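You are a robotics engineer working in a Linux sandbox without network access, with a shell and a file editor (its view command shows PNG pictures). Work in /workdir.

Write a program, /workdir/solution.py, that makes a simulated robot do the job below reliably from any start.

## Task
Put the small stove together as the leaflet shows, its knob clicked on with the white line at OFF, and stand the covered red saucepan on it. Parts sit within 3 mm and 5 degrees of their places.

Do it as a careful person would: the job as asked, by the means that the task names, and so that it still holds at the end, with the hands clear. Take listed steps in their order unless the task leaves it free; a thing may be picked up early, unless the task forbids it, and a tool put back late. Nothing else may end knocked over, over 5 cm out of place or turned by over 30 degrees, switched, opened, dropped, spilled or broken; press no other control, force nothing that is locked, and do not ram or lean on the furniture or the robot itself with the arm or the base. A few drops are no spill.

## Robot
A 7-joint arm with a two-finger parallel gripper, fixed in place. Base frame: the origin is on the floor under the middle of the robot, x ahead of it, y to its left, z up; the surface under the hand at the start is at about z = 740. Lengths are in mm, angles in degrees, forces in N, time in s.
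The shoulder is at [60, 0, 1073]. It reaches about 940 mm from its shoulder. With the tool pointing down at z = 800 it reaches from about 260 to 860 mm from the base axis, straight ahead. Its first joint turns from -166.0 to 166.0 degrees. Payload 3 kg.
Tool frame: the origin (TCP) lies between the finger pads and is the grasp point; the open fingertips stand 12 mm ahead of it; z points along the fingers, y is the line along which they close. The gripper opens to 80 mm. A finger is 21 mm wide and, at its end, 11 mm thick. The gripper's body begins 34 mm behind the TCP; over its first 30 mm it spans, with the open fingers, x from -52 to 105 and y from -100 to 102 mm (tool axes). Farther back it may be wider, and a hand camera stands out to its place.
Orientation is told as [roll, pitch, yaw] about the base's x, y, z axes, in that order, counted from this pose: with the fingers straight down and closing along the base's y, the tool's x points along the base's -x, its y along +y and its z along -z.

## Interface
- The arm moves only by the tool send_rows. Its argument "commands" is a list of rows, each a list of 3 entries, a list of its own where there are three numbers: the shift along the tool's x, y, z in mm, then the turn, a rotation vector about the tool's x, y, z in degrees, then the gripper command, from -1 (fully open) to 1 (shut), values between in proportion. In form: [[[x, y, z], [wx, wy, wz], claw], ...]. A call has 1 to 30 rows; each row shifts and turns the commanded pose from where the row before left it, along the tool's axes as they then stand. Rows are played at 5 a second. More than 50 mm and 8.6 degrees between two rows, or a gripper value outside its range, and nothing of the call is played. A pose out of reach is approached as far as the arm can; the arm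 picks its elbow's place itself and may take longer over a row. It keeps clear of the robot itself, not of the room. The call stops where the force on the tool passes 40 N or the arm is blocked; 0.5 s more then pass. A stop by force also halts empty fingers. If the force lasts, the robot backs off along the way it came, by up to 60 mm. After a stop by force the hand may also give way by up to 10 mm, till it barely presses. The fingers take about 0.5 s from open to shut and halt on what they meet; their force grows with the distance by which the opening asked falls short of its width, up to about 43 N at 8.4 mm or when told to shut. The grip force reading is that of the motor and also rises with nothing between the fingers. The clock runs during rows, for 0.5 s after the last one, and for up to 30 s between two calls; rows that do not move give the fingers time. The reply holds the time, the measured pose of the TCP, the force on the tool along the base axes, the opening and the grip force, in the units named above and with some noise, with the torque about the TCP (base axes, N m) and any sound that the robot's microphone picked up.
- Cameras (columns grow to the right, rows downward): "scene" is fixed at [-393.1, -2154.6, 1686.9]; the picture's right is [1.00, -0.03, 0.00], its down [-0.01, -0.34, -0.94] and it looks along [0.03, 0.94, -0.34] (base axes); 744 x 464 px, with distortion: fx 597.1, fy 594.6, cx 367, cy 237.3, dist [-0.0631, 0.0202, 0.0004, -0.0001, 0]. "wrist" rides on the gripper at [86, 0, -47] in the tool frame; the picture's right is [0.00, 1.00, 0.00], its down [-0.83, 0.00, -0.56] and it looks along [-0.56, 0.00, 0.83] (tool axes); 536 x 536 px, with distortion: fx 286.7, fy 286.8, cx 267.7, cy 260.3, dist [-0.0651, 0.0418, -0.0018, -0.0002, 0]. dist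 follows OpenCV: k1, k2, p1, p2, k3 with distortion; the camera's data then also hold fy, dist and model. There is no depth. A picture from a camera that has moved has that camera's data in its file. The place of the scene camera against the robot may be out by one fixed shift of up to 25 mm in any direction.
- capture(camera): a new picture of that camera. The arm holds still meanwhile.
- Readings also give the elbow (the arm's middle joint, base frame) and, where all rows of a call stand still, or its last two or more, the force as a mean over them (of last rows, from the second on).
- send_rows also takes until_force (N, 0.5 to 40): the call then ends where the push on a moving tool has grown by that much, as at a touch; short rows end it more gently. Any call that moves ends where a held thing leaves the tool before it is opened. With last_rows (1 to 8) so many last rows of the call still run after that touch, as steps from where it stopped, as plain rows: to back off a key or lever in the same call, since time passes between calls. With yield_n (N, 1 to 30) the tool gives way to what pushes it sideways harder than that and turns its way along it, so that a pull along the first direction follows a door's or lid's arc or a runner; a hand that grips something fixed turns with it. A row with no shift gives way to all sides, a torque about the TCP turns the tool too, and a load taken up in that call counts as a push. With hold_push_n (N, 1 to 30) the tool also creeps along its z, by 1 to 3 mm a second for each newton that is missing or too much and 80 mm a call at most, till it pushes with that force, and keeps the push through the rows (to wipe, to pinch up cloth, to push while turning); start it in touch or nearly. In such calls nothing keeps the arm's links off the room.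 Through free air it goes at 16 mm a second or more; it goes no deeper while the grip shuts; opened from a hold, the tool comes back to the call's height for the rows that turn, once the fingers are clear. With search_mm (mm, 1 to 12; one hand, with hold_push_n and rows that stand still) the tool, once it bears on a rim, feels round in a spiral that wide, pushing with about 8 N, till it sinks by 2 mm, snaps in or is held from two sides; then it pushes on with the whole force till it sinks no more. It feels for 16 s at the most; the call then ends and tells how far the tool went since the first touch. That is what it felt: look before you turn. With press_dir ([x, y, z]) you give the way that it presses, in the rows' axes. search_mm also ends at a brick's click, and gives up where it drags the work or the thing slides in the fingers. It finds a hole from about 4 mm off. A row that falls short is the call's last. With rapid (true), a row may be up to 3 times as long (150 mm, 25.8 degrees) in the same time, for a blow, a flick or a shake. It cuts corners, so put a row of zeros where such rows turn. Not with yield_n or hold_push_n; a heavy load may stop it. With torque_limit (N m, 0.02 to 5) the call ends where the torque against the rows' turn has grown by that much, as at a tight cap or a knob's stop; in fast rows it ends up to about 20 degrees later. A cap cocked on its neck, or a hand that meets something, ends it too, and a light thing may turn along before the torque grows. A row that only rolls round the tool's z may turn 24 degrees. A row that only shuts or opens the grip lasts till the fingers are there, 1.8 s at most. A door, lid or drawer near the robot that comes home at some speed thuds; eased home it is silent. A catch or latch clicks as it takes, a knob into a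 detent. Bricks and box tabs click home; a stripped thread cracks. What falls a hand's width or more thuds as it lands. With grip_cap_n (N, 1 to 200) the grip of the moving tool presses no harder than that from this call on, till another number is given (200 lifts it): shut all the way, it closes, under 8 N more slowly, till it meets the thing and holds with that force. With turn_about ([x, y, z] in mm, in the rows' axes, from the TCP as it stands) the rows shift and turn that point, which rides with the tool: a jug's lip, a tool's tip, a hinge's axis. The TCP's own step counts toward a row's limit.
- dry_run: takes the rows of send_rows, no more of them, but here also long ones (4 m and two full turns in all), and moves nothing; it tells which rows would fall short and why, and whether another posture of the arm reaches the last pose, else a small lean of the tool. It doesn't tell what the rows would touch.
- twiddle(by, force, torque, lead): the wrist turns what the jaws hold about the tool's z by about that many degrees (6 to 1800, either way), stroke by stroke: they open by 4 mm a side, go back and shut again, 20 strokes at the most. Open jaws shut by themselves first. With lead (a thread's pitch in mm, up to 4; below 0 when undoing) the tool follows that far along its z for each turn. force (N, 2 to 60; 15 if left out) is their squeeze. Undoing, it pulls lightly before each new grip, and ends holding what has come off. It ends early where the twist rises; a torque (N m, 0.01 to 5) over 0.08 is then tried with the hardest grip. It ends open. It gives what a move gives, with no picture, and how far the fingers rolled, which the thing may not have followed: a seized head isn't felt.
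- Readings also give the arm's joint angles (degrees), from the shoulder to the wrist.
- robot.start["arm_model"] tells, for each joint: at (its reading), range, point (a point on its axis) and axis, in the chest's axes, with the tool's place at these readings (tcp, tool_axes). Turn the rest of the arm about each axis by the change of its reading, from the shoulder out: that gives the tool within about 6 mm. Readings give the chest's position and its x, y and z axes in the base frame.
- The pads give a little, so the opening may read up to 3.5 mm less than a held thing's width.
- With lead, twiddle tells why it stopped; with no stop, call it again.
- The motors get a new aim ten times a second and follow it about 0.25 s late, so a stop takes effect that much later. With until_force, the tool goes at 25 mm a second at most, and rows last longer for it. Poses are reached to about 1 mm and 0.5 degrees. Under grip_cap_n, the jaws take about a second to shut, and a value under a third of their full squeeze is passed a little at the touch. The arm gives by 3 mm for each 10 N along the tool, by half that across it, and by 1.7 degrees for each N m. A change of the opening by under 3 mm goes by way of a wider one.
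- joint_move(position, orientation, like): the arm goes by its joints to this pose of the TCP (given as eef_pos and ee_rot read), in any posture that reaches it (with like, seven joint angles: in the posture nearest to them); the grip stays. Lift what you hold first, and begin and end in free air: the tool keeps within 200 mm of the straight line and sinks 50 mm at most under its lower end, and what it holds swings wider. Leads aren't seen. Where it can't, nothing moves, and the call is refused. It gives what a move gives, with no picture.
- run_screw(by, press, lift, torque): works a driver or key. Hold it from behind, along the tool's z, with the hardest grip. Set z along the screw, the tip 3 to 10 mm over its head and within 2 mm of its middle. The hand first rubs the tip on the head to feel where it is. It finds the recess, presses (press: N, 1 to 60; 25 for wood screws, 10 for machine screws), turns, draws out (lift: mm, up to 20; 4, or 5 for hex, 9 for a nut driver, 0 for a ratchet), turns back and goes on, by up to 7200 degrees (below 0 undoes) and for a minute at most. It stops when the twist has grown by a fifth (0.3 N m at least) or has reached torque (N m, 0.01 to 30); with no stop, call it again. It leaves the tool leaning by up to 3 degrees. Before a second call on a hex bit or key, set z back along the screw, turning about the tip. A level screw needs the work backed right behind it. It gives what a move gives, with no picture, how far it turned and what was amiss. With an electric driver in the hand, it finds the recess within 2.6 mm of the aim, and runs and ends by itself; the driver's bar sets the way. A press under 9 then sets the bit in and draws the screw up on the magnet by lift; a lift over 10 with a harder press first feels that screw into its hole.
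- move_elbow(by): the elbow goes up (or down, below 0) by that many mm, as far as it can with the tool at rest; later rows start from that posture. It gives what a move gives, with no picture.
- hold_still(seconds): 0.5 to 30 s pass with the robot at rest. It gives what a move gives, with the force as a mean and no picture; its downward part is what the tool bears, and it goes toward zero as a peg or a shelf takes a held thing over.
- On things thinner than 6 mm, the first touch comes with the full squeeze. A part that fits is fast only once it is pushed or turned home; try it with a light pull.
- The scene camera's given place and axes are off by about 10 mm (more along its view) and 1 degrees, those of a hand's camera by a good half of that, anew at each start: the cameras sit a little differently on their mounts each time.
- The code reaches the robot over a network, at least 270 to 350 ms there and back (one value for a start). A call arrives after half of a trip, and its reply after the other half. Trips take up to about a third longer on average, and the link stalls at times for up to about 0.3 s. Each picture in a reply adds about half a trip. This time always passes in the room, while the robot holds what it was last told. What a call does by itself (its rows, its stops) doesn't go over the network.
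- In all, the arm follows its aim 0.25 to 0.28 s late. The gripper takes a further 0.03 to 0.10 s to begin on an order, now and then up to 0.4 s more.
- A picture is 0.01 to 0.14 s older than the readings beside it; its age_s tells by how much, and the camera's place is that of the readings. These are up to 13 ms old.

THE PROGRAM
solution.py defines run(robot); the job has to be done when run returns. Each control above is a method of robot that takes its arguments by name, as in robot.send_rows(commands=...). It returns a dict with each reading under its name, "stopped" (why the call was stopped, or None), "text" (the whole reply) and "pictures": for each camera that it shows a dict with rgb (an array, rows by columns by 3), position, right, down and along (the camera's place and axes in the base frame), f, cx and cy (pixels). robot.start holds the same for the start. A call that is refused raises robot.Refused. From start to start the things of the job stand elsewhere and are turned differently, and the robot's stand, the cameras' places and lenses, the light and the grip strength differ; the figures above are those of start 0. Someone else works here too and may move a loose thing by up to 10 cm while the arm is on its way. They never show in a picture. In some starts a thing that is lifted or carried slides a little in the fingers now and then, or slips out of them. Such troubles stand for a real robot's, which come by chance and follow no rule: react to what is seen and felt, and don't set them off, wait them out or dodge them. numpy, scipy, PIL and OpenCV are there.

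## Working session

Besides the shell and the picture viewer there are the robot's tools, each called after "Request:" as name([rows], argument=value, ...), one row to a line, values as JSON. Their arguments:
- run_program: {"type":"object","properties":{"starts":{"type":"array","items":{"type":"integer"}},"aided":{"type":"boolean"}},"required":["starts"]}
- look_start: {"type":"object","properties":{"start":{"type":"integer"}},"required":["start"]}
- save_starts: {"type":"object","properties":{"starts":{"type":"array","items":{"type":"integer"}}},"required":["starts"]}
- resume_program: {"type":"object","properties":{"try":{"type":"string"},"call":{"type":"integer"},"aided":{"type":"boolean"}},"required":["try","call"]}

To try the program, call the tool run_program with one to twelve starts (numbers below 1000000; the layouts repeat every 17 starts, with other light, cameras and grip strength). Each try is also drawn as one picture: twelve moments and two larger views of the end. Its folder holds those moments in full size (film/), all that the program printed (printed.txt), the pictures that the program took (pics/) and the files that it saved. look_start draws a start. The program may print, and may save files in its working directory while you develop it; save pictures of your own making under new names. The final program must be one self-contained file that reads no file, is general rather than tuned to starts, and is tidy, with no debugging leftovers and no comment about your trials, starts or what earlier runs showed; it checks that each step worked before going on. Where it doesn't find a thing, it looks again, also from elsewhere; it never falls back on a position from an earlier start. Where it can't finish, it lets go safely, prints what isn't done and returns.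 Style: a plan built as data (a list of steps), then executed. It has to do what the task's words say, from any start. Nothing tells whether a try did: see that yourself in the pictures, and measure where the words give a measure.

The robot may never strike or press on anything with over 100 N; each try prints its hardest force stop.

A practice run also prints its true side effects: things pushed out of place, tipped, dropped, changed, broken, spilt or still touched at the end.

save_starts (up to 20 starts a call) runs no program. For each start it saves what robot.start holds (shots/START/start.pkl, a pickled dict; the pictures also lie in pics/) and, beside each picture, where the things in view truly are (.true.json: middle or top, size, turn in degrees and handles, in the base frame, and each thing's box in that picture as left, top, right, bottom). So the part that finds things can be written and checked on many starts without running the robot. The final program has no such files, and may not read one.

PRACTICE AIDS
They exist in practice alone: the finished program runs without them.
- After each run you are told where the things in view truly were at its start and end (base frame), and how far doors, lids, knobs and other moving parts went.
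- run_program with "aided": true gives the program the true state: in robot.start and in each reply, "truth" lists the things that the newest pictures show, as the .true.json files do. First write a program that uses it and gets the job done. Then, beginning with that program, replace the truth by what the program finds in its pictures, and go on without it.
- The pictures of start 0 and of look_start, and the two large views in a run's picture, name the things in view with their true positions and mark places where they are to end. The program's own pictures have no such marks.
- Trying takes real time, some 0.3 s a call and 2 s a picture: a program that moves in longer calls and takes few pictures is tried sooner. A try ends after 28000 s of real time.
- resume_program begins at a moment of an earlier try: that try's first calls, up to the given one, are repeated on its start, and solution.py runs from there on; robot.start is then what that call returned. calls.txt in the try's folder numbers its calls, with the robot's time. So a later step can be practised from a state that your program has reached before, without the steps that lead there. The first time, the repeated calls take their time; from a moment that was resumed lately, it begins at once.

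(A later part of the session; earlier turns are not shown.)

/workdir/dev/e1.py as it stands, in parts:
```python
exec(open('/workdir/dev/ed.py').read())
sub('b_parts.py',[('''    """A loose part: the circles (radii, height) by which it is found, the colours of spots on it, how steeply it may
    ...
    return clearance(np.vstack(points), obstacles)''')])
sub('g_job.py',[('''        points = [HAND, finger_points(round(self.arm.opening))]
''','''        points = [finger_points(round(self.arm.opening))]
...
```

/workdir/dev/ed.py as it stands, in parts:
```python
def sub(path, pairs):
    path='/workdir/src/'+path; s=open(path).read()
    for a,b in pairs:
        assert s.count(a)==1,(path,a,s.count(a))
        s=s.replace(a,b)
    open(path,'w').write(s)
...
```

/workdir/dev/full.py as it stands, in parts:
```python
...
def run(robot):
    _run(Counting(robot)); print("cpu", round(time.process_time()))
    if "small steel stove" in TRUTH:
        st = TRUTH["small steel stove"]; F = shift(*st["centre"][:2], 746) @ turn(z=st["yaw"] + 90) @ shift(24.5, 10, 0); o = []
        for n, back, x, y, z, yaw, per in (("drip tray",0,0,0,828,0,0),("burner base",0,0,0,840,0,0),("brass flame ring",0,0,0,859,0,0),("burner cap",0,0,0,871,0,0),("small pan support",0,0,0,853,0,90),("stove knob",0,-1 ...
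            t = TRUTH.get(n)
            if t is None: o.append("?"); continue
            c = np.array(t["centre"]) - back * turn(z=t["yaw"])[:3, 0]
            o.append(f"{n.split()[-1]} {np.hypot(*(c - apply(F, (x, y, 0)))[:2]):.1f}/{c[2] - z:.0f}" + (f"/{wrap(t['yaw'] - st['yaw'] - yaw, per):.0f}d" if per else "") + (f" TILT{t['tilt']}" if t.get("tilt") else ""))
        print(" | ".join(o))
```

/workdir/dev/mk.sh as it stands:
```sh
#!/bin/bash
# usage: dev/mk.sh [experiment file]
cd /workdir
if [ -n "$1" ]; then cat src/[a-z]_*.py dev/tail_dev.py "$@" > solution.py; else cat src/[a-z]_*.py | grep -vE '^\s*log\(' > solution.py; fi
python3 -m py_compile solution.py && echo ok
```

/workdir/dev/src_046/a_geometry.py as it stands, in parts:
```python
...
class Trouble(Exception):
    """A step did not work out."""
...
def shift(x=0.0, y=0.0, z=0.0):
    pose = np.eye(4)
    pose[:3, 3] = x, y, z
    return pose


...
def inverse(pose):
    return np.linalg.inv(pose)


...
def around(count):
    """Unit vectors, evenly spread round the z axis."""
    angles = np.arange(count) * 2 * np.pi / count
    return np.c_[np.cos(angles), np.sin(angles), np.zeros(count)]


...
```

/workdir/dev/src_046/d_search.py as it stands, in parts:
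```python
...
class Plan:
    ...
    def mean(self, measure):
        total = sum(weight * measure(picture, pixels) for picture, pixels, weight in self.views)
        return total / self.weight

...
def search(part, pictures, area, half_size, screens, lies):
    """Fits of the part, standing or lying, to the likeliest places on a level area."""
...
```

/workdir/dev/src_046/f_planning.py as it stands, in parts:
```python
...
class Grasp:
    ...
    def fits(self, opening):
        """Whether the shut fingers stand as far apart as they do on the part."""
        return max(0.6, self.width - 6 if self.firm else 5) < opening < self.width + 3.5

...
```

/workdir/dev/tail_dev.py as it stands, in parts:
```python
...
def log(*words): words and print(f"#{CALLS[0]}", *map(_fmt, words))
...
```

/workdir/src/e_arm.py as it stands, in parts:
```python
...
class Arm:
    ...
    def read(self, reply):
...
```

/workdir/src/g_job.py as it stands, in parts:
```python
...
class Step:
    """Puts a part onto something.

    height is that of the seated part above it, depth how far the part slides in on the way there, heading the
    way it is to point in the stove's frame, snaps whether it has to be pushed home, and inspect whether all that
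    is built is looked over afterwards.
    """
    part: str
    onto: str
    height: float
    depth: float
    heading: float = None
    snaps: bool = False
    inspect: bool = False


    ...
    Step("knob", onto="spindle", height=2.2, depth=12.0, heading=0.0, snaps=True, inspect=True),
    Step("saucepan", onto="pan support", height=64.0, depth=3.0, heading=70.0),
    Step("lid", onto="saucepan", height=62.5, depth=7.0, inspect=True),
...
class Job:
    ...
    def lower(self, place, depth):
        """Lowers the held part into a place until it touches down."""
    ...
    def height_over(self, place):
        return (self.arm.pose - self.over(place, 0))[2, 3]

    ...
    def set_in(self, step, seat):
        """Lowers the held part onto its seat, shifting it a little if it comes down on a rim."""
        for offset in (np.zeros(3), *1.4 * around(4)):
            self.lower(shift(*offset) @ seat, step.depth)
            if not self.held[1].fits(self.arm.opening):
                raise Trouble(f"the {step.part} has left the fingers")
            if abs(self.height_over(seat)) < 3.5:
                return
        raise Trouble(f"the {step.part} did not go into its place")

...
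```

```bash
cd /workdir; dev/mk.sh dev/full.py
```

```text
ok
```

Request:
run_program(starts=[124,125,126,127,128,129,130,131,132,133,134,135], aided=true)

```text
start 124: the program ran to its end; ended at 931 s after 456 calls; force stops 0; side effects: none; picture: runs/047_start124/film.png
truly, at the start (base frame, mm): small steel stove middle [418.0, 506.0, 794.0], turned -48.0 degrees; drip tray middle [196.0, 627.0, 753.0], turned 132.0 degrees; burner base middle [684.0, 277.0, 761.0], turned 132.0 degrees; brass flame ring middle [765.0, 319.0, 756.0], turned 6.0 degrees; burner cap middle [34.0, 751.0, 752.0], turned -14.0 degrees; small pan support middle [256.0, 814.0, 778.0], turned 142.0 degrees; red saucepan middle [533.0, 251.0, 787.0], turned -48.0 degrees; red saucepan lid middle [623.0, 405.0, 764.0], turned 132.0 degrees; stove knob middle [445.0, 723.0, 760.0], turned 108.0 degrees; white work board middle [408.0, 510.0, 743.0], turned -48.0 degrees
truly, at the end (base frame, mm): small steel stove middle [418.0, 506.0, 794.0], turned -48.0 degrees; drip tray middle [430.0, 530.0, 828.0], turned 53.0 degrees; burner base middle [430.0, 530.0, 840.0], turned 159.0 degrees; brass flame ring middle [431.0, 530.0, 859.0], turned -28.0 degrees; small pan support middle [430.0, 531.0, 853.0], turned 132.0 degrees; red saucepan middle [409.0, 584.0, 926.0], turned 111.0 degrees; red saucepan lid middle [430.0, 530.0, 967.0], turned -111.0 degrees; stove knob middle [393.0, 387.0, 837.0], turned -48.0 degrees; white work board middle [408.0, 510.0, 743.0], turned -48.0 degrees
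Setback: the arm was stopped in row 8: the held thing left the tool.
The knob has slipped out of the fingers.
The stove is put together and the covered saucepan stands on it.
cpu 300
tray 0.5/0 | base 0.5/0 | ring 1.5/0 | cap 0.5/0 | support 1.3/0/0d | knob 0.4/0/0d | saucepan 0.3/0/-1d | lid 0.5/0

start 125: the program ran to its end; ended at 865 s after 448 calls; force stops 0; side effects: none; picture: runs/047_start125/film.png
truly, at the start (base frame, mm): small steel stove middle [537.0, 108.0, 794.0], turned -90.0 degrees; drip tray middle [427.0, 344.0, 753.0], turned -76.0 degrees; burner base middle [589.0, -317.0, 759.0], turned 169.0 degrees; brass flame ring middle [709.0, -267.0, 756.0], turned 33.0 degrees; burner cap middle [507.0, 612.0, 748.0], turned 15.0 degrees; small pan support middle [644.0, 464.0, 778.0], turned 176.0 degrees; red saucepan middle [452.0, -159.0, 787.0], turned -90.0 degrees; red saucepan lid middle [597.0, -103.0, 764.0], turned -91.0 degrees; stove knob middle [728.0, 218.0, 758.0], turned -135.0 degrees
truly, at the end (base frame, mm): small steel stove middle [537.0, 108.0, 794.0], turned -90.0 degrees; drip tray middle [562.0, 117.0, 828.0], turned -151.0 degrees; burner base middle [562.0, 118.0, 840.0], turned -147.0 degrees; brass flame ring middle [562.0, 117.0, 859.0], turned 63.0 degrees; small pan support middle [562.0, 118.0, 853.0], turned -180.0 degrees; red saucepan middle [583.0, 171.0, 926.0], turned 70.0 degrees; red saucepan lid middle [563.0, 117.0, 967.0], turned 30.0 degrees; stove knob middle [439.0, 36.0, 837.0], turned -88.0 degrees; white work board middle [532.0, 118.0, 743.0], turned -90.0 degrees
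Setback: the arm was stopped in row 6: the held thing left the tool.
The burner cap has slipped out of the fingers.
The stove is put together and the covered saucepan stands on it.
cpu 169
tray 1.1/0 | base 0.5/0 | ring 1.1/0 | cap 1.1/0 | support 0.5/0/0d | knob 0.5/0/2d | saucepan 2.2/0/0d | lid 1.8/0

start 126: the program ran to its end; ended at 822 s after 447 calls; force stops 0; side effects: none; picture: runs/047_start126/film.png
truly, at the start (base frame, mm): small steel stove middle [592.0, -42.0, 794.0], turned -90.0 degrees; drip tray middle [506.0, 195.0, 753.0], turned 90.0 degrees; burner base middle [754.0, -469.0, 758.0], turned -60.0 degrees; brass flame ring middle [671.0, -441.0, 756.0], turned 6.0 degrees; small pan support middle [599.0, 403.0, 777.0], turned 78.0 degrees; red saucepan middle [525.0, -310.0, 787.0], turned -94.0 degrees; red saucepan lid middle [677.0, -254.0, 764.0], turned 90.0 degrees; stove knob middle [624.0, 239.0, 760.0], turned -164.0 degrees; white work board middle [587.0, -32.0, 743.0], turned -90.0 degrees
truly, at the end (base frame, mm): small steel stove middle [591.0, -43.0, 794.0], turned -90.0 degrees; drip tray middle [616.0, -32.0, 828.0], turned 31.0 degrees; burner base middle [617.0, -32.0, 840.0], turned -136.0 degrees; brass flame ring middle [617.0, -33.0, 859.0], turned 48.0 degrees; small pan support middle [615.0, -33.0, 853.0], turned 0.0 degrees; red saucepan middle [638.0, 20.0, 926.0], turned 69.0 degrees; red saucepan lid middle [617.0, -32.0, 967.0], turned 180.0 degrees; stove knob middle [493.0, -115.0, 837.0], turned -90.0 degrees; white work board middle [587.0, -32.0, 743.0], turned -90.0 degrees; leaflet middle [901.0, 11.0, 873.0], turned -86.0 degrees
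Setback: the arm was stopped in row 2: the held thing left the tool.
The burner cap has slipped out of the fingers.
The stove is put together and the covered saucepan stands on it.
cpu 128
tray 1.1/0 | base 1.8/0 | ring 1.5/0 | cap 1.8/0 | support 0.5/0/0d | knob 0.5/0/0d | saucepan 2.1/0/-1d | lid 1.8/0

start 127: the program ran to its end; ended at 702 s after 368 calls; force stops 0; side effects: none; picture: runs/047_start127/film.png
truly, at the start (base frame, mm): small steel stove middle [369.0, 464.0, 794.0], turned -45.0 degrees; drip tray middle [140.0, 572.0, 753.0], turned 135.0 degrees; burner base middle [704.0, 167.0, 755.0], turned -135.0 degrees; brass flame ring middle [747.0, 344.0, 756.0], turned -71.0 degrees; small pan support middle [80.0, 806.0, 777.0], turned 70.0 degrees; red saucepan middle [498.0, 215.0, 787.0], turned -45.0 degrees; red saucepan lid middle [579.0, 374.0, 764.0], turned 135.0 degrees; white work board middle [358.0, 467.0, 743.0], turned -45.0 degrees
truly, at the end (base frame, mm): small steel stove middle [369.0, 464.0, 794.0], turned -45.0 degrees; drip tray middle [379.0, 488.0, 828.0], turned 59.0 degrees; burner base middle [380.0, 488.0, 840.0], turned -89.0 degrees; brass flame ring middle [379.0, 489.0, 859.0], turned -162.0 degrees; small pan support middle [380.0, 489.0, 853.0], turned 45.0 degrees; red saucepan middle [356.0, 540.0, 926.0], turned 115.0 degrees; red saucepan lid middle [380.0, 489.0, 967.0], turned -105.0 degrees; stove knob middle [351.0, 343.0, 837.0], turned -45.0 degrees; white work board middle [358.0, 467.0, 743.0], turned -45.0 degrees
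The stove is put together and the covered saucepan stands on it.
cpu 153
tray 0.5/0 | base 0.8/0 | ring 0.7/0 | cap 0.8/0 | support 1.0/0/0d | knob 0.9/0/0d | saucepan 1.6/0/0d | lid 1.0/0

start 128: the program ran to its end; ended at 627 s after 345 calls; force stops 0; side effects: none; picture: runs/047_start128/film.png
truly, at the start (base frame, mm): small steel stove middle [477.0, -35.0, 794.0], turned -91.0 degrees; drip tray middle [374.0, 232.0, 753.0], turned -167.0 degrees; burner base middle [496.0, -249.0, 761.0], turned -85.0 degrees; brass flame ring middle [667.0, -479.0, 750.0], turned -22.0 degrees; small pan support middle [595.0, 334.0, 778.0], turned 88.0 degrees; red saucepan middle [348.0, -378.0, 787.0], turned -78.0 degrees; red saucepan lid middle [623.0, -278.0, 764.0], turned 73.0 degrees; stove knob middle [627.0, 153.0, 760.0], turned -74.0 degrees; white work board middle [472.0, -25.0, 743.0], turned -91.0 degrees
truly, at the end (base frame, mm): small steel stove middle [477.0, -35.0, 794.0], turned -90.0 degrees; drip tray middle [503.0, -25.0, 828.0], turned 162.0 degrees; burner base middle [503.0, -26.0, 840.0], turned -101.0 degrees; brass flame ring middle [503.0, -25.0, 859.0], turned -53.0 degrees; small pan support middle [503.0, -26.0, 853.0], turned 89.0 degrees; red saucepan middle [525.0, 27.0, 926.0], turned 69.0 degrees; red saucepan lid middle [504.0, -26.0, 967.0], turned 88.0 degrees; stove knob middle [379.0, -106.0, 837.0], turned -92.0 degrees; white work board middle [472.0, -25.0, 743.0], turned -91.0 degrees
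The stove is put together and the covered saucepan stands on it.
cpu 105
tray 1.5/0 | base 1.8/0 | ring 1.5/0 | cap 1.5/0 | support 1.8/0/-1d | knob 1.1/0/-2d | saucepan 3.5/0/-1d | lid 2.7/0

start 129: the program ran to its end; ended at 911 s after 457 calls; force stops 0; side effects: none; picture: runs/047_start129/film.png
truly, at the start (base frame, mm): small steel stove middle [409.0, 421.0, 794.0], turned -45.0 degrees; drip tray middle [168.0, 511.0, 753.0], turned 45.0 degrees; burner base middle [741.0, 136.0, 755.0], turned 85.0 degrees; brass flame ring middle [824.0, 252.0, 754.0], turned -91.0 degrees; burner cap middle [14.0, 567.0, 754.0], turned 61.0 degrees; small pan support middle [223.0, 752.0, 778.0], turned -175.0 degrees; red saucepan middle [538.0, 172.0, 787.0], turned -45.0 degrees; red saucepan lid middle [619.0, 331.0, 764.0], turned 135.0 degrees
truly, at the end (base frame, mm): small steel stove middle [409.0, 421.0, 794.0], turned -45.0 degrees; drip tray middle [419.0, 446.0, 828.0], turned -27.0 degrees; burner base middle [420.0, 445.0, 840.0], turned 120.0 degrees; brass flame ring middle [420.0, 445.0, 859.0], turned -165.0 degrees; small pan support middle [420.0, 447.0, 853.0], turned 135.0 degrees; red saucepan middle [396.0, 498.0, 926.0], turned 115.0 degrees; red saucepan lid middle [420.0, 445.0, 967.0], turned -118.0 degrees; stove knob middle [391.0, 301.0, 837.0], turned -46.0 degrees; white work board middle [399.0, 424.0, 743.0], turned -45.0 degrees
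Setback: the arm was stopped in row 13: the held thing left the tool.
The burner base has slipped out of the fingers.
Setback: the arm was stopped in row 8: the held thing left the tool.
The saucepan has slipped out of the fingers.
The stove is put together and the covered saucepan stands on it.
cpu 188
tray 0.7/0 | base 0.8/0 | ring 0.8/0 | cap 0.8/0 | support 1.8/0/0d | knob 0.9/0/-1d | saucepan 1.3/0/0d | lid 0.8/0

start 130: the program ran to its end; ended at 665 s after 377 calls; force stops 0; side effects: none; picture: runs/047_start130/film.png
truly, at the start (base frame, mm): small steel stove middle [383.0, 453.0, 794.0], turned -43.0 degrees; drip tray middle [173.0, 555.0, 753.0], turned -47.0 degrees; burner base middle [715.0, 186.0, 759.0], turned -25.0 degrees; brass flame ring middle [752.0, 307.0, 756.0], turned 72.0 degrees; small pan support middle [132.0, 807.0, 778.0], turned 46.0 degrees; red saucepan middle [520.0, 208.0, 787.0], turned -43.0 degrees; red saucepan lid middle [584.0, 349.0, 764.0], turned 133.0 degrees; stove knob middle [328.0, 681.0, 760.0], turned -138.0 degrees; white work board middle [372.0, 456.0, 743.0], turned -43.0 degrees
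truly, at the end (base frame, mm): small steel stove middle [382.0, 453.0, 794.0], turned -43.0 degrees; drip tray middle [391.0, 478.0, 828.0], turned -106.0 degrees; burner base middle [392.0, 478.0, 840.0], turned 22.0 degrees; brass flame ring middle [391.0, 479.0, 859.0], turned 165.0 degrees; small pan support middle [392.0, 478.0, 853.0], turned 47.0 degrees; red saucepan middle [367.0, 530.0, 926.0], turned 117.0 degrees; red saucepan lid middle [392.0, 479.0, 967.0], turned -120.0 degrees; stove knob middle [368.0, 332.0, 837.0], turned -42.0 degrees; white work board middle [372.0, 456.0, 743.0], turned -43.0 degrees
The stove is put together and the covered saucepan stands on it.
cpu 111
tray 0.5/0 | base 0.7/0 | ring 1.3/0 | cap 1.3/0 | support 0.7/0/0d | knob 0.5/0/1d | saucepan 2.0/0/0d | lid 1.4/0

start 131: the program ran to its end; ended at 902 s after 457 calls; force stops 0; side effects: none; picture: runs/047_start131/film.png
truly, at the start (base frame, mm): small steel stove middle [489.0, 432.0, 794.0], turned -43.0 degrees; drip tray middle [258.0, 533.0, 753.0], turned 137.0 degrees; burner base middle [795.0, 186.0, 761.0], turned 41.0 degrees; brass flame ring middle [831.0, 312.0, 756.0], turned 164.0 degrees; burner cap middle [71.0, 622.0, 752.0], turned 79.0 degrees; small pan support middle [336.0, 767.0, 778.0], turned 129.0 degrees; red saucepan middle [625.0, 186.0, 787.0], turned -43.0 degrees; red saucepan lid middle [702.0, 348.0, 764.0], turned 137.0 degrees; stove knob middle [376.0, 577.0, 760.0], turned -165.0 degrees
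truly, at the end (base frame, mm): small steel stove middle [489.0, 431.0, 794.0], turned -43.0 degrees; drip tray middle [499.0, 457.0, 828.0], turned 78.0 degrees; burner base middle [499.0, 456.0, 840.0], turned 71.0 degrees; brass flame ring middle [498.0, 457.0, 859.0], turned 76.0 degrees; small pan support middle [499.0, 456.0, 853.0], turned 137.0 degrees; red saucepan middle [474.0, 507.0, 926.0], turned 117.0 degrees; red saucepan lid middle [500.0, 456.0, 967.0], turned -114.0 degrees; stove knob middle [474.0, 311.0, 837.0], turned -44.0 degrees; white work board middle [479.0, 435.0, 743.0], turned -43.0 degrees
Setback: the burner base is not where it was.
Setback: the arm was stopped in row 8: the held thing left the tool.
The saucepan has slipped out of the fingers.
The stove is put together and the covered saucepan stands on it.
cpu 147
tray 1.4/0 | base 0.7/0 | ring 1.3/0 | cap 1.3/0 | support 0.7/0/0d | knob 1.2/0/-1d | saucepan 2.0/0/0d | lid 1.6/0

start 132: the program ran to its end; ended at 742 s after 420 calls; force stops 0; side effects: none; picture: runs/047_start132/film.png
truly, at the start (base frame, mm): small steel stove middle [537.0, 8.0, 794.0], turned -90.0 degrees; drip tray middle [452.0, 246.0, 753.0], turned 90.0 degrees; burner base middle [569.0, -430.0, 755.0], turned 30.0 degrees; brass flame ring middle [761.0, -189.0, 750.0], turned -3.0 degrees; burner cap middle [414.0, 479.0, 748.0], turned 158.0 degrees; small pan support middle [661.0, 401.0, 777.0], turned -149.0 degrees; red saucepan middle [452.0, -259.0, 787.0], turned -90.0 degrees; red saucepan lid middle [622.0, -204.0, 764.0], turned 90.0 degrees; stove knob middle [628.0, 181.0, 760.0], turned -84.0 degrees
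truly, at the end (base frame, mm): small steel stove middle [537.0, 8.0, 794.0], turned -90.0 degrees; drip tray middle [561.0, 19.0, 828.0], turned 30.0 degrees; burner base middle [562.0, 18.0, 840.0], turned 74.0 degrees; brass flame ring middle [563.0, 17.0, 859.0], turned 13.0 degrees; small pan support middle [562.0, 18.0, 853.0], turned 180.0 degrees; red saucepan middle [582.0, 71.0, 926.0], turned 70.0 degrees; red saucepan lid middle [563.0, 17.0, 967.0], turned -165.0 degrees; stove knob middle [439.0, -64.0, 837.0], turned -90.0 degrees; white work board middle [532.0, 18.0, 743.0], turned -90.0 degrees
Setback: the arm was stopped in row 1: the force on the tool changed by as much as was asked.
Setback: the drip tray is not where it was.
The stove is put together and the covered saucepan stands on it.
cpu 115
tray 1.1/0 | base 0.5/0 | ring 1.8/0 | cap 0.5/0 | support 0.5/0/0d | knob 0.5/0/0d | saucepan 1.6/0/0d | lid 1.8/0

start 133: the program ran to its end; ended at 600 s after 346 calls; force stops 0; side effects: none; picture: runs/047_start133/film.png
truly, at the start (base frame, mm): small steel stove middle [537.0, 58.0, 794.0], turned -90.0 degrees; drip tray middle [452.0, 296.0, 753.0], turned 90.0 degrees; burner base middle [539.0, -401.0, 755.0], turned -71.0 degrees; brass flame ring middle [638.0, -378.0, 750.0], turned 170.0 degrees; small pan support middle [689.0, 376.0, 778.0], turned 179.0 degrees; red saucepan middle [452.0, -209.0, 787.0], turned -90.0 degrees; red saucepan lid middle [622.0, -154.0, 764.0], turned 90.0 degrees; stove knob middle [748.0, 74.0, 754.0], turned -21.0 degrees; white work board middle [532.0, 68.0, 743.0], turned -90.0 degrees
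truly, at the end (base frame, mm): small steel stove middle [537.0, 58.0, 794.0], turned -90.0 degrees; drip tray middle [562.0, 69.0, 828.0], turned 29.0 degrees; burner base middle [563.0, 69.0, 840.0], turned -26.0 degrees; brass flame ring middle [563.0, 69.0, 859.0], turned 140.0 degrees; small pan support middle [562.0, 68.0, 853.0], turned 180.0 degrees; red saucepan middle [580.0, 121.0, 926.0], turned 70.0 degrees; red saucepan lid middle [561.0, 68.0, 967.0], turned -165.0 degrees; stove knob middle [439.0, -14.0, 837.0], turned -88.0 degrees; white work board middle [532.0, 68.0, 743.0], turned -90.0 degrees
The stove is put together and the covered saucepan stands on it.
cpu 102
tray 1.1/0 | base 1.8/0 | ring 1.8/0 | cap 1.8/0 | support 0.5/0/0d | knob 0.5/0/2d | saucepan 2.0/0/0d | lid 0.5/0

start 134: the program ran to its end; ended at 642 s after 346 calls; force stops 0; side effects: none; picture: runs/047_start134/film.png
truly, at the start (base frame, mm): small steel stove middle [469.0, 356.0, 794.0], turned -45.0 degrees; drip tray middle [194.0, 473.0, 753.0], turned -168.0 degrees; burner base middle [776.0, 99.0, 761.0], turned -178.0 degrees; brass flame ring middle [920.0, 182.0, 750.0], turned 153.0 degrees; small pan support middle [267.0, 734.0, 777.0], turned -18.0 degrees; red saucepan middle [597.0, 107.0, 787.0], turned -45.0 degrees; red saucepan lid middle [733.0, 280.0, 764.0], turned -166.0 degrees
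truly, at the end (base frame, mm): small steel stove middle [469.0, 356.0, 794.0], turned -45.0 degrees; drip tray middle [480.0, 380.0, 828.0], turned 132.0 degrees; burner base middle [480.0, 381.0, 840.0], turned -148.0 degrees; brass flame ring middle [481.0, 381.0, 859.0], turned 48.0 degrees; small pan support middle [481.0, 381.0, 853.0], turned -45.0 degrees; red saucepan middle [457.0, 432.0, 926.0], turned 115.0 degrees; red saucepan lid middle [481.0, 381.0, 967.0], turned -166.0 degrees; stove knob middle [450.0, 236.0, 837.0], turned -45.0 degrees; white work board middle [458.0, 360.0, 743.0], turned -45.0 degrees
The stove is put together and the covered saucepan stands on it.
cpu 101
tray 0.8/0 | base 1.0/0 | ring 1.8/0 | cap 1.0/0 | support 1.8/0/0d | knob 0.6/0/0d | saucepan 2.5/0/0d | lid 1.8/0

start 135: the program ran to its end; ended at 718 s after 373 calls; force stops 0; side effects: none; picture: runs/047_start135/film.png
truly, at the start (base frame, mm): small steel stove middle [485.0, 416.0, 794.0], turned -45.0 degrees; drip tray middle [257.0, 525.0, 753.0], turned 135.0 degrees; burner base middle [748.0, 217.0, 761.0], turned -50.0 degrees; brass flame ring middle [816.0, 128.0, 750.0], turned 121.0 degrees; burner cap middle [138.0, 569.0, 754.0], turned 163.0 degrees; small pan support middle [305.0, 787.0, 777.0], turned 93.0 degrees; red saucepan middle [617.0, 108.0, 787.0], turned -45.0 degrees; red saucepan lid middle [694.0, 325.0, 764.0], turned 135.0 degrees; stove knob middle [625.0, 570.0, 754.0], turned -174.0 degrees; white work board middle [474.0, 419.0, 743.0], turned -45.0 degrees
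truly, at the end (base frame, mm): small steel stove middle [485.0, 416.0, 794.0], turned -45.0 degrees; drip tray middle [495.0, 441.0, 828.0], turned 75.0 degrees; burner base middle [496.0, 440.0, 840.0], turned -20.0 degrees; brass flame ring middle [496.0, 440.0, 859.0], turned 90.0 degrees; small pan support middle [496.0, 441.0, 853.0], turned 135.0 degrees; red saucepan middle [472.0, 493.0, 926.0], turned 115.0 degrees; red saucepan lid middle [496.0, 440.0, 967.0], turned -120.0 degrees; stove knob middle [466.0, 296.0, 837.0], turned -45.0 degrees; white work board middle [474.0, 419.0, 743.0], turned -45.0 degrees
The stove is put together and the covered saucepan stands on it.
cpu 151
tray 0.7/0 | base 0.8/0 | ring 0.8/0 | cap 1.0/0 | support 1.0/0/0d | knob 0.6/0/0d | saucepan 1.3/0/0d | lid 0.8/0
```

```bash
cd /workdir; cat > dev/t62.py <<'E'
import numpy as np,re
# start: stove x y yaw | tray | base | ring | support | pan x y yaw | lid
D={
'046_start105':(482,429,-46,492,454,492,453,492,454,492,454,470,505,114,494,454),
'046_start119':(492,57,-89,517,68,518,68,516,68,518,68,536,122,71,517,68),
'046_start120':(637,8,-90,662,19,662,18,662,18,662,19,682,73,71,663,19),
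'046_start121':(303,385,-45,313,410,314,411,313,411,314,410,290,462,114,314,410),
'046_start122':(482,429,-46,492,454,493,454,492,454,493,454,468,506,116,492,454),
'046_start123':(340,415,-44,350,440,351,441,351,440,351,440,326,491,116,350,440),
'047_start124':(418,506,-48,430,530,430,530,431,530,430,531,409,584,111,430,530),
'047_start125':(537,108,-90,562,117,562,118,562,117,562,118,583,171,70,563,117),
'047_start126':(591,-43,-90,616,-32,617,-32,617,-33,615,-33,638,20,69,617,-32),
'047_start127':(369,464,-45,379,488,380,488,379,489,380,489,356,540,115,380,489),
'047_start128':(477,-35,-90.5,503,-25,503,-26,503,-25,503,-26,525,27,69,504,-26),
'047_start129':(409,421,-45,419,446,420,445,420,445,420,447,396,498,115,420,445),
'047_start130':(382,453,-43,391,478,392,478,391,479,392,478,367,530,117,392,479),
'047_start131':(489,431,-43,499,457,499,456,498,457,499,456,474,507,117,500,456),
'047_start132':(537,8,-90,561,19,562,18,563,17,562,18,582,71,70,563,17),
'047_start133':(537,58,-90,562,69,563,69,563,69,562,68,580,121,70,561,68),
'047_start134':(469,356,-45,480,380,480,381,481,381,481,381,457,432,115,481,381),
'047_start135':(485,416,-45,495,441,496,440,496,440,496,441,472,493,115,496,440)}
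R=lambda a:np.array([[np.cos(np.radians(a)),-np.sin(np.radians(a))],[np.sin(np.radians(a)),np.cos(np.radians(a))]])
np.set_printoptions(precision=1,suppress=True,linewidth=200)
A=[]
for k,v in D.items():
    v=np.array(v,float); Rt=R(v[2]+90).T; P=v[3:11].reshape(4,2)
    pan=v[11:13]-58*R(v[13])[:,0]
    e=np.array([Rt@(p-v[:2])-(24.5,10) for p in [*P,pan,v[14:16]]])
    A.append(e)
    s=[l for l in open(f'runs/{k}/log.txt') if 'seated' in l][-2:]
    print(k[4:],'stack',e[:4].mean(0),'pan',e[4],'lid',e[5],[re.search(r'\((.*)\|',l)[1] for l in s])
A=np.array(A); np.set_printoptions(precision=2); print(A.mean(0)); print(A.std(0))
E
python3 dev/t62.py; cat shots/0/*wrist*.true.json 2>/dev/null | head -5; ls shots | head -3; ls shots/0; grep -h -m1 "saucepan" all_truth.txt | head -2 | cut -c1-400
```

```text
start105 stack [-0.1  0.9] pan [-0.2 -1.5] lid [ 1.5 -0.4] ['-0.5 -0.8 -0.6', '1.1 -0.2 0.2']
start119 stack [0.9 0.6] pan [ 0.8 -0.3] lid [0.7 0.6] ['1.1 0.2 0.1', '-0.5 1.0 0.4']
start120 stack [0.5 0.5] pan [1.6 0.2] lid [1.5 1. ] ['1.7 1.3 0.7', '1.0 0.9 0.4']
start121 stack [1.  0.6] pan [-0.  -0.5] lid [ 1.  -0.1] ['0.9 0.1 -0.3', '0.2 0.3 0.2']
start122 stack [0.4 0.7] pan [ 1. -0.] lid [0.1 1. ] ['1.0 -0.4 -0.1', '0.3 1.0 0.4']
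start123 stack [ 1.1 -0.2] pan [ 0.6 -1.6] lid [0.4 0.2] ['0.2 0.4 0.2', '-0.4 1.0 0.4']
start124 stack [ 0.8 -0.2] pan [ 0.2 -0.2] lid [ 0.5 -0.2] ['0.4 -0.2 0.3', '0.3 0.3 0.2']
start125 stack [ 0.5 -0.5] pan [ 1.7 -1.5] lid [ 1.5 -1. ] ['-0.8 -1.5 -0.1', '1.4 -1.0 0.1']
start126 stack [0.8 0.5] pan [ 1.7 -1.1] lid [1.5 1. ] ['-0.1 -0.5 0.0', '0.7 0.7 0.2']
start127 stack [ 0.2 -0.1] pan [ 0.2 -1.6] lid [ 1.  -0.1] ['0.0 -0.6 -0.1', '0.9 0.2 -0.2']
start128 stack [ 1.4 -0.3] pan [ 2.6 -1.9] lid [ 2.4 -0.8] ['0.2 -2.0 -0.6', '1.4 -0.5 0.1']
start129 stack [ 0.6 -0.1] pan [ 0.9 -0.9] lid [ 0.2 -0.8] ['0.5 -0.4 0.1', '0.4 0.3 0.6']
start130 stack [0.4 0.3] pan [ 1.7 -1. ] lid [1.3 0.4] ['1.5 -0.7 0.4', '1.3 1.4 0.7']
start131 stack [0.8 0.3] pan [ 1.  -1.7] lid [ 1.3 -1. ] ['-0.5 0.2 -0.3', '0.1 -0.5 0.6']
start132 stack [0.5 0. ] pan [ 0.7 -1.5] lid [ 1.5 -1. ] ['0.1 -0.5 -0.1', '1.0 -0.7 0.3']
start133 stack [1.  0.8] pan [-1.3 -1.5] lid [-0.5  0. ] ['-0.7 0.7 0.1', '-1.2 0.3 0.5']
start134 stack [ 1.1 -0.6] pan [ 0.9 -2.3] lid [ 1.7 -0.8] ['-0.6 -1.4 -0.2', '1.5 -0.3 0.6']
start135 stack [ 0.4 -0.3] pan [ 0.9 -0.9] lid [ 0.2 -0.8] ['0.7 -0.4 -0.4', '0.3 -0.7 0.3']
[[ 0.36  0.42]
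 [ 0.81 -0.  ]
 [ 0.76  0.13]
 [ 0.84  0.06]
 [ 0.84 -1.1 ]
 [ 0.99 -0.15]]
[[0.48 0.6 ]
 [0.64 0.56]
 [0.59 0.85]
 [0.56 0.52]
 [0.87 0.68]
 [0.7  0.7 ]]
0
1
10
pics
start.pkl
     red saucepan [398.0, -276.0, 787.0] [238.0, 122.0, 81.0] -84.0 0 [746.0, 827.0] {}
```

```bash
cd /workdir; grep -n -A40 "STEP saucepan" runs/047_start128/log.txt | cut -c1-150 | head -60; grep -E "stove \(|sharpen|seated" runs/047_start128/log.txt | cut -c1-130; grep -B12 -A22 "SETBACK the arm" runs/047_start132/log.txt | cut -c1-150
```

```text
119:#270 STEP saucepan 1
120-#272 grasp saucepan 0.58 (363.6 -269.5 803.6|-3.2 1.1 -28.1) 4.8 True
121-#274   measure saucepan 1 [s0.80 c0.90 n468] (0.0 0.4 0.2|0.5 0.0 0.1) 0.4
122-#276   measure saucepan 2 [s0.73 c0.91 n914] (0.1 0.0 0.0|-0.1 -0.1 -0.1) 0.2
123-#279   at grasp None (0.9 0.4 0.4|0.1 -0.0 -0.0)
124-#280   measure saucepan 3 [s0.68 c0.93 n1134] (0.1 -0.0 -0.1|-0.0 -0.1 -0.0) 0.2
125-#281   gripped 4.6 [1.7 -0.2 2.2] (-0.4 0.1 -0.7|0.1 -0.0 -0.1)
126-#284   held saucepan [s0.54 c1.00 n193] (-1.0 -0.3 -1.3|0.1 0.4 -0.0)
127-#288   held saucepan [s0.61 c1.00 n192] (-0.3 0.1 -0.3|0.2 0.3 0.0)
128-#291   held saucepan [s0.57 c1.00 n194] (-0.3 0.2 -0.5|0.1 0.4 0.0)
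129-#291   remeasure pan support [s0.75 c0.00 n804] (0.2 0.2 -0.3|-0.0 0.1 -0.0)
130-#293   held saucepan [s0.55 c1.00 n194] (0.1 0.0 -0.0|0.0 0.0 0.0)
131-#294   down stopped in row 10: [-0.5 1.2 -2.8] (-0.0 -1.7 -0.5|0.0 -0.1 0.2)
132-#301   measure saucepan 2 [s0.76 c0.82 n934] (0.2 0.1 -0.1|-0.0 0.1 -0.5) 0.0
133-#301   seated (0.2 -2.0 -0.6|-0.0 -0.0 -0.3)
134-#301 STEP lid 1
135-#303 grasp lid 0.01 (621.7 -278.6 780.8|0.0 0.0 20.0) 25.2 True
136-#305   measure lid 1 [s0.78 c1.00 n178] (0.6 0.5 0.1|-0.0 -0.0 -0.0) 0.0
137-#307   measure lid 2 [s0.74 c0.98 n382] (-0.0 -0.0 0.0|0.0 -0.0 -0.0) 0.0
138-#310     settle (-0.4 0.4 0.4|0.1 -0.1 0.1)
139-#311   at grasp None (-0.0 0.0 0.1|0.1 -0.1 0.1)
140-#312   measure lid 3 [s0.66 c0.93 n575] (0.1 0.1 -0.0|0.0 0.0 -0.0) 0.0
141-#313   gripped 24.4 [0.0 1.3 0.0] (-0.1 0.1 -0.1|-0.0 -0.0 -0.0)
142-#316   held lid [s0.60 c0.83 n137] (0.0 0.2 0.0|0.1 -0.2 -0.0)
143-#320   held lid [s0.62 c0.81 n137] (0.0 0.2 0.0|0.2 -0.1 -0.0)
144-#323   held lid [s0.62 c0.82 n137] (0.0 0.2 0.0|0.2 -0.1 -0.0)
145-#323   remeasure saucepan [s0.73 c0.00 n353] (0.5 -0.4 0.3|-0.1 -0.2 -0.1)
146-#325   held lid [s0.65 c0.81 n137] (0.0 0.2 0.0|0.2 -0.2 -0.0)
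147-#326     settle (-0.3 -0.7 0.2|-0.0 0.0 -0.2)
148-#327   down stopped in row 14: [-0.1 0.0 -0.5] (0.0 -0.4 0.5|0.0 0.0 0.2)
149-#334   measure lid 2 [s0.72 c0.97 n384] (-0.5 0.2 -0.4|-0.0 -0.0 -0.0) 0.0
150-#334   seated (1.4 -0.5 0.1|0.0 -0.0 15.2)
151-#344   remeasure lid [s0.74 c0.00 n518] (-0.2 -0.2 0.4|-0.2 -0.2 0.0)
152-#344   remeasure saucepan [s0.68 c0.00 n332] (-0.9 0.2 0.3|0.0 0.9 0.1)
153-#344   remeasure knob [s0.75 c0.00 n251] (-0.0 -0.1 0.3|-0.1 0.2 0.1)
154-#344   remeasure pan support [s0.66 c0.00 n1053] (-0.1 -0.0 0.4|0.0 -0.1 0.1)
155-#344   remeasure burner cap [s0.00 c0.00 n0] (0.0 0.0 0.0|-0.0 0.0 -0.0)
156-#344   remeasure flame ring [s0.00 c0.00 n0] (0.0 0.0 0.0|-0.0 -0.0 0.0)
157-#344   remeasure burner base [s0.00 c0.00 n0] (0.0 -0.0 0.0|-0.0 -0.0 0.0)
158-#344   remeasure drip tray [s0.74 c0.00 n591] (-0.1 0.1 0.1|0.1 0.0 0.0)
#62 sharpen [s0.83 c0.00 n224] (-0.0 0.1 -0.0|0.0 -0.0 -0.0)
#62 stove (501.5 -25.0 746.0|0.0 0.0 -0.5)
#97   seated (0.8 0.5 -0.4|0.0 -0.0 -30.0)
#128   seated (0.8 -0.6 -0.3|0.1 -0.0 -14.9)
#162   seated (0.6 0.1 -0.6|0.0 -0.0 -30.2)
#195   seated (0.9 0.3 -0.8|0.0 0.0 -60.2)
#226   seated (0.7 -0.8 -0.6|0.1 -0.2 -0.4)
#260   seated (-0.1 -0.1 0.2|0.4 0.3 -1.0)
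#301   seated (0.2 -2.0 -0.6|-0.0 -0.0 -0.3)
#334   seated (1.4 -0.5 0.1|0.0 -0.0 15.2)
#35 found burner cap [s0.86 c0.91 n99] (-148.9 461.0 -6.6|-0.0 0.0 0.0)
#56 recal [-0.1 0.4 -0.3 0.0 0.0 0.0 0.3 0.1 -0.1] [0.1 -0.4 0.2 0.0 -0.0 0.2 0.1 0.4 -0.0 0.3 -0.3 -0.1 -0.1 -0.1 0.1 -0.2 -0.0 -0.0 -0.1 0.1 -0.1]
#62 sharpen [s0.77 c0.00 n223] (0.1 -0.1 -0.2|-0.0 -0.0 -0.0)
#62 stove (562.5 18.0 746.0|0.0 0.0 0.0)
#62 STEP drip tray 1
#64 grasp drip tray 3.21 (380.4 272.2 764.4|-20.9 -14.6 68.9) 2.6 True
#66   measure drip tray 1 [s0.70 c1.00 n399] (0.5 0.4 -0.1|-0.0 -0.0 -0.0) 0.0
#68   measure drip tray 2 [s0.69 c1.00 n803] (-0.2 -0.1 0.1|0.0 -0.1 -0.0) 0.1
#71     settle (0.7 0.9 -0.6|0.1 -0.0 -0.0)
#72     settle (0.5 0.0 -0.3|0.1 -0.0 -0.0)
#73   at grasp None (1.2 -0.5 0.1|0.1 -0.0 -0.0)
#74     settle (1.1 -0.3 -0.1|0.1 -0.0 -0.0)
#75 SETBACK the arm was stopped in row 1: the force on the tool changed by as much as was asked
#78 STEP drip tray 2
#80 grasp drip tray 3.36 (393.9 295.5 764.3|-22.5 -10.5 49.2) 2.6 True
#82   measure drip tray last only [s0.04 c0.94 n400] (0.1 -0.4 0.0|-0.1 -0.3 -0.0)
#82 SETBACK the drip tray is not where it was
#83 STEP drip tray 3
#93 found drip tray [s0.78 c1.00 n1086] (-60.2 240.8 -0.3|0.0 0.5 -0.0)
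#95 grasp drip tray 2.56 (426.9 272.0 765.3|-19.6 -16.4 78.8) 2.6 True
#97   measure drip tray 1 [s0.71 c1.00 n399] (0.4 -0.1 -0.2|-0.1 -0.4 0.0) 0.1
#99   measure drip tray 2 [s0.70 c1.00 n806] (0.0 0.1 0.2|0.1 -0.1 0.0) 0.0
#102     settle (0.9 0.0 -1.2|0.2 0.2 0.2)
#103     settle (1.0 0.5 -0.1|0.2 0.2 0.2)
#104   at grasp None (1.2 -0.9 0.9|-0.2 -0.1 -0.0)
#105     settle (1.3 -0.9 0.9|-0.2 -0.1 -0.0)
#106     settle (-0.0 -0.5 0.6|-0.2 -0.1 -0.0)
#107   measure drip tray 3 [s0.70 c1.00 n1097] (-0.1 -0.1 0.1|-0.0 -0.0 -0.0) 0.0
#108   gripped 2.7 [0.1 0.4 1.0] (-0.1 -0.0 -0.1|-0.1 0.0 0.0)
#111   held drip tray [s0.61 c1.00 n261] (-0.1 -0.6 0.8|0.2 -0.9 -0.0)
#115   held drip tray [s0.62 c1.00 n261] (-0.1 -0.0 0.1|0.1 0.0 -0.0)
#118   held drip tray [s0.61 c1.00 n261] (-0.0 -0.0 0.1|0.1 0.0 -0.0)
#118   remeasure burner tube [s0.59 c0.00 n176] (-0.2 0.3 -0.0|-0.1 -0.0 -0.0)
#120   held drip tray [s0.61 c1.00 n261] (-0.1 -0.0 0.1|0.1 0.0 -0.0)
#121   down stopped in row 27: [-0.1 0.2 0.7] (-0.3 0.7 -0.4|-0.0 -0.0 -0.0)
```

```bash
cd /workdir; cat > dev/t63.py <<'E'
import numpy as np,re,glob,collections
np.set_printoptions(precision=1,suppress=True,linewidth=200)
V=lambda l:np.array([float(x) for x in re.findall(r"\(([^()]*\|[^()]*)\)",l)[-1].replace('|',' ').split()])
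S=collections.defaultdict(list)
for f in sorted(glob.glob('runs/04[2-7]*/log.txt')):
    part=None
    for l in open(f):
        if ' STEP ' in l: part=re.search(r'STEP (.*) \d',l)[1]
        if ' down ' in l: d=V(l)
        if ' seated ' in l: S[part].append((f.split('/')[1],d,V(l)))
for p,v in S.items():
    d=np.array([x[1][:2] for x in v]); s=np.array([x[2][:2] for x in v])
    n=np.hypot(*s.T)
    print(f"{p:12s} n={len(v)} down rms {np.sqrt((d**2).sum(1).mean()):.2f} max {np.hypot(*d.T).max():.1f} | seated rms {np.sqrt((n**2).mean()):.2f} top {np.sort(n)[-6:]}", 'mean down',d.mean(0),'mean seated',s.mean(0))
v=S['saucepan']; d=np.array([x[1][:2] for x in v]); s=np.array([x[2][:2] for x in v])
print('pan residual rms',np.sqrt(((s-d)**2).sum(1).mean()), (s-d).mean(0))
for x in sorted(v,key=lambda x:-np.hypot(*x[2][:2]))[:12]: print(x[0],x[1],x[2])
E
python3 dev/t63.py
```

```text
drip tray    n=38 down rms 0.86 max 1.6 | seated rms 0.73 top [0.9 0.9 0.9 0.9 1.4 1.6] mean down [-0.4  0. ] mean seated [0.1 0.3]
burner base  n=38 down rms 0.67 max 1.6 | seated rms 0.70 top [1.  1.1 1.1 1.1 1.2 1.5] mean down [0.1 0.1] mean seated [0.2 0.1]
flame ring   n=38 down rms 0.85 max 1.6 | seated rms 1.02 top [1.4 1.4 1.5 1.6 1.6 1.9] mean down [ 0. -0.] mean seated [0.4 0.3]
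burner cap   n=40 down rms 0.83 max 2.3 | seated rms 1.05 top [1.4 1.4 1.7 1.7 2.1 2.3] mean down [-0.1  0.1] mean seated [0.4 0.3]
pan support  n=39 down rms 0.76 max 1.4 | seated rms 1.10 top [1.6 1.7 1.7 1.8 2.  2.3] mean down [0.1 0.1] mean seated [0.6 0.2]
knob         n=42 down rms 0.57 max 1.0 | seated rms 0.46 top [0.7 0.8 0.8 0.8 0.9 1.1] mean down [-0.1  0. ] mean seated [0.  0.1]
saucepan     n=40 down rms 0.95 max 2.1 | seated rms 1.00 top [1.5 1.7 1.7 1.8 2.  2.1] mean down [ 0.  -0.1] mean seated [ 0.2 -0.2]
lid          n=39 down rms 0.65 max 1.4 | seated rms 1.13 top [1.6 1.7 1.7 1.9 2.1 2.3] mean down [0.1 0. ] mean seated [0.4 0.2]
pan residual rms 0.7684399781375252 [ 0.1 -0.1]
045_start114 [ 0.7  0.7  0.7  0.1 -0.1  0.2] [ 2.   0.7  0.3 -0.2 -0.2  2.5]
047_start128 [-0.  -1.7 -0.5  0.  -0.1  0.2] [ 0.2 -2.  -0.6 -0.  -0.  -0.3]
046_start120 [ 0.7 -2.   3.2 -0.6 -0.3  0.2] [ 1.3 -1.3 -0.1 -0.2 -0.1  0.8]
047_start125 [ 0.1 -1.3  0.3 -0.2 -0.2 -0.3] [-0.8 -1.5 -0.1 -0.1  0.1 -0.2]
047_start130 [ 1.4 -0.4  0.5 -0.1 -0.2  0.1] [ 1.5 -0.7  0.4 -0.2 -0.3  0.1]
047_start134 [-0.4 -0.5  0.4 -0.1  0.  -0.1] [-0.6 -1.4 -0.2 -0.1 -0.   0.2]
047_start126 [ 0.2 -1.4  0.9 -0.1  0.  -0.2] [-0.6 -1.3  0.1 -0.1 -0.1  0.4]
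043_start51 [ 0.4  0.8 -0.7  0.3  0.  -0. ] [ 1.1  0.8 -0.2 -0.2 -0.1 -0.2]
044_start104 [-0.1  0.3 -0.1 -0.1 -0.1  0.5] [-0.4  1.3 -0.  -0.  -0.   0.1]
045_start117 [-0.4  0.5 -0.  -0.2 -0.2 -0.2] [-0.7  1.1 -0.5 -0.2 -0.  -0.3]
046_start119 [ 0.3  0.8  0.7  0.1 -0.2  0.2] [ 1.1  0.2  0.1 -0.1 -0.1  0. ]
046_start122 [ 0.2  0.2 -0.8  0.1  0.2  0.1] [ 1.  -0.4 -0.1 -0.1 -0.1  1.2]
```

```bash
cd /workdir; python3 - <<'E'
exec(open('dev/ed.py').read())
sub('g_job.py',[
('''    height is that of the seated part above it, depth how far the part slides in on the way there, heading the
    way it is to point in the stove's frame, snaps whether it has to be pushed home, and inspect whether all that
    is built is looked over afterwards.
''','''    height is that of the seated part above it, depth how far the part slides in on the way there, heading the
    way it is to point in the stove's frame, guided whether its seat centres it, snaps whether it has to be pushed
    home, and inspect whether all that is built is looked over afterwards.
'''),
('''    heading: float = None
''','''    heading: float = None
    guided: bool = True
'''),
('''depth=3.0, heading=70.0),''','''depth=3.0, heading=70.0, guided=False),'''),
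('''        """Lowers the held part onto its seat, shifting it a little if it comes down on a rim."""
        for offset in (np.zeros(3), *1.4 * around(4)):
            self.lower(shift(*offset) @ seat, step.depth)
            if not self.held[1].fits(self.arm.opening):
                raise Trouble(f"the {step.part} has left the fingers")
            if abs(self.height_over(seat)) < 3.5:
                return
''','''        """Lowers the held part onto its seat.

        A guided part is shifted a little if it comes down on a rim.  Another is lowered anew if the hand has drifted.
        """
        for number, offset in enumerate((np.zeros(3), *1.4 * step.guided * around(4))):
            self.lower(shift(*offset) @ seat, step.depth)
            if not self.held[1].fits(self.arm.opening):
                raise Trouble(f"the {step.part} has left the fingers")
            drift = np.hypot(*(self.arm.pose @ inverse(self.held[1].pose) - seat)[:2, 3])
            if abs(self.height_over(seat)) < 3.5 and (step.guided or drift < 0.9 + 0.3 * number):
                return
'''),
])
E
sed -i 's/shift(24.5, 10, 0)/shift(25, 10, 0)/; s/("red saucepan",58,/("red saucepan",57.2,/' dev/full.py; dev/mk.sh dev/full.py
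```

```text
ok
```

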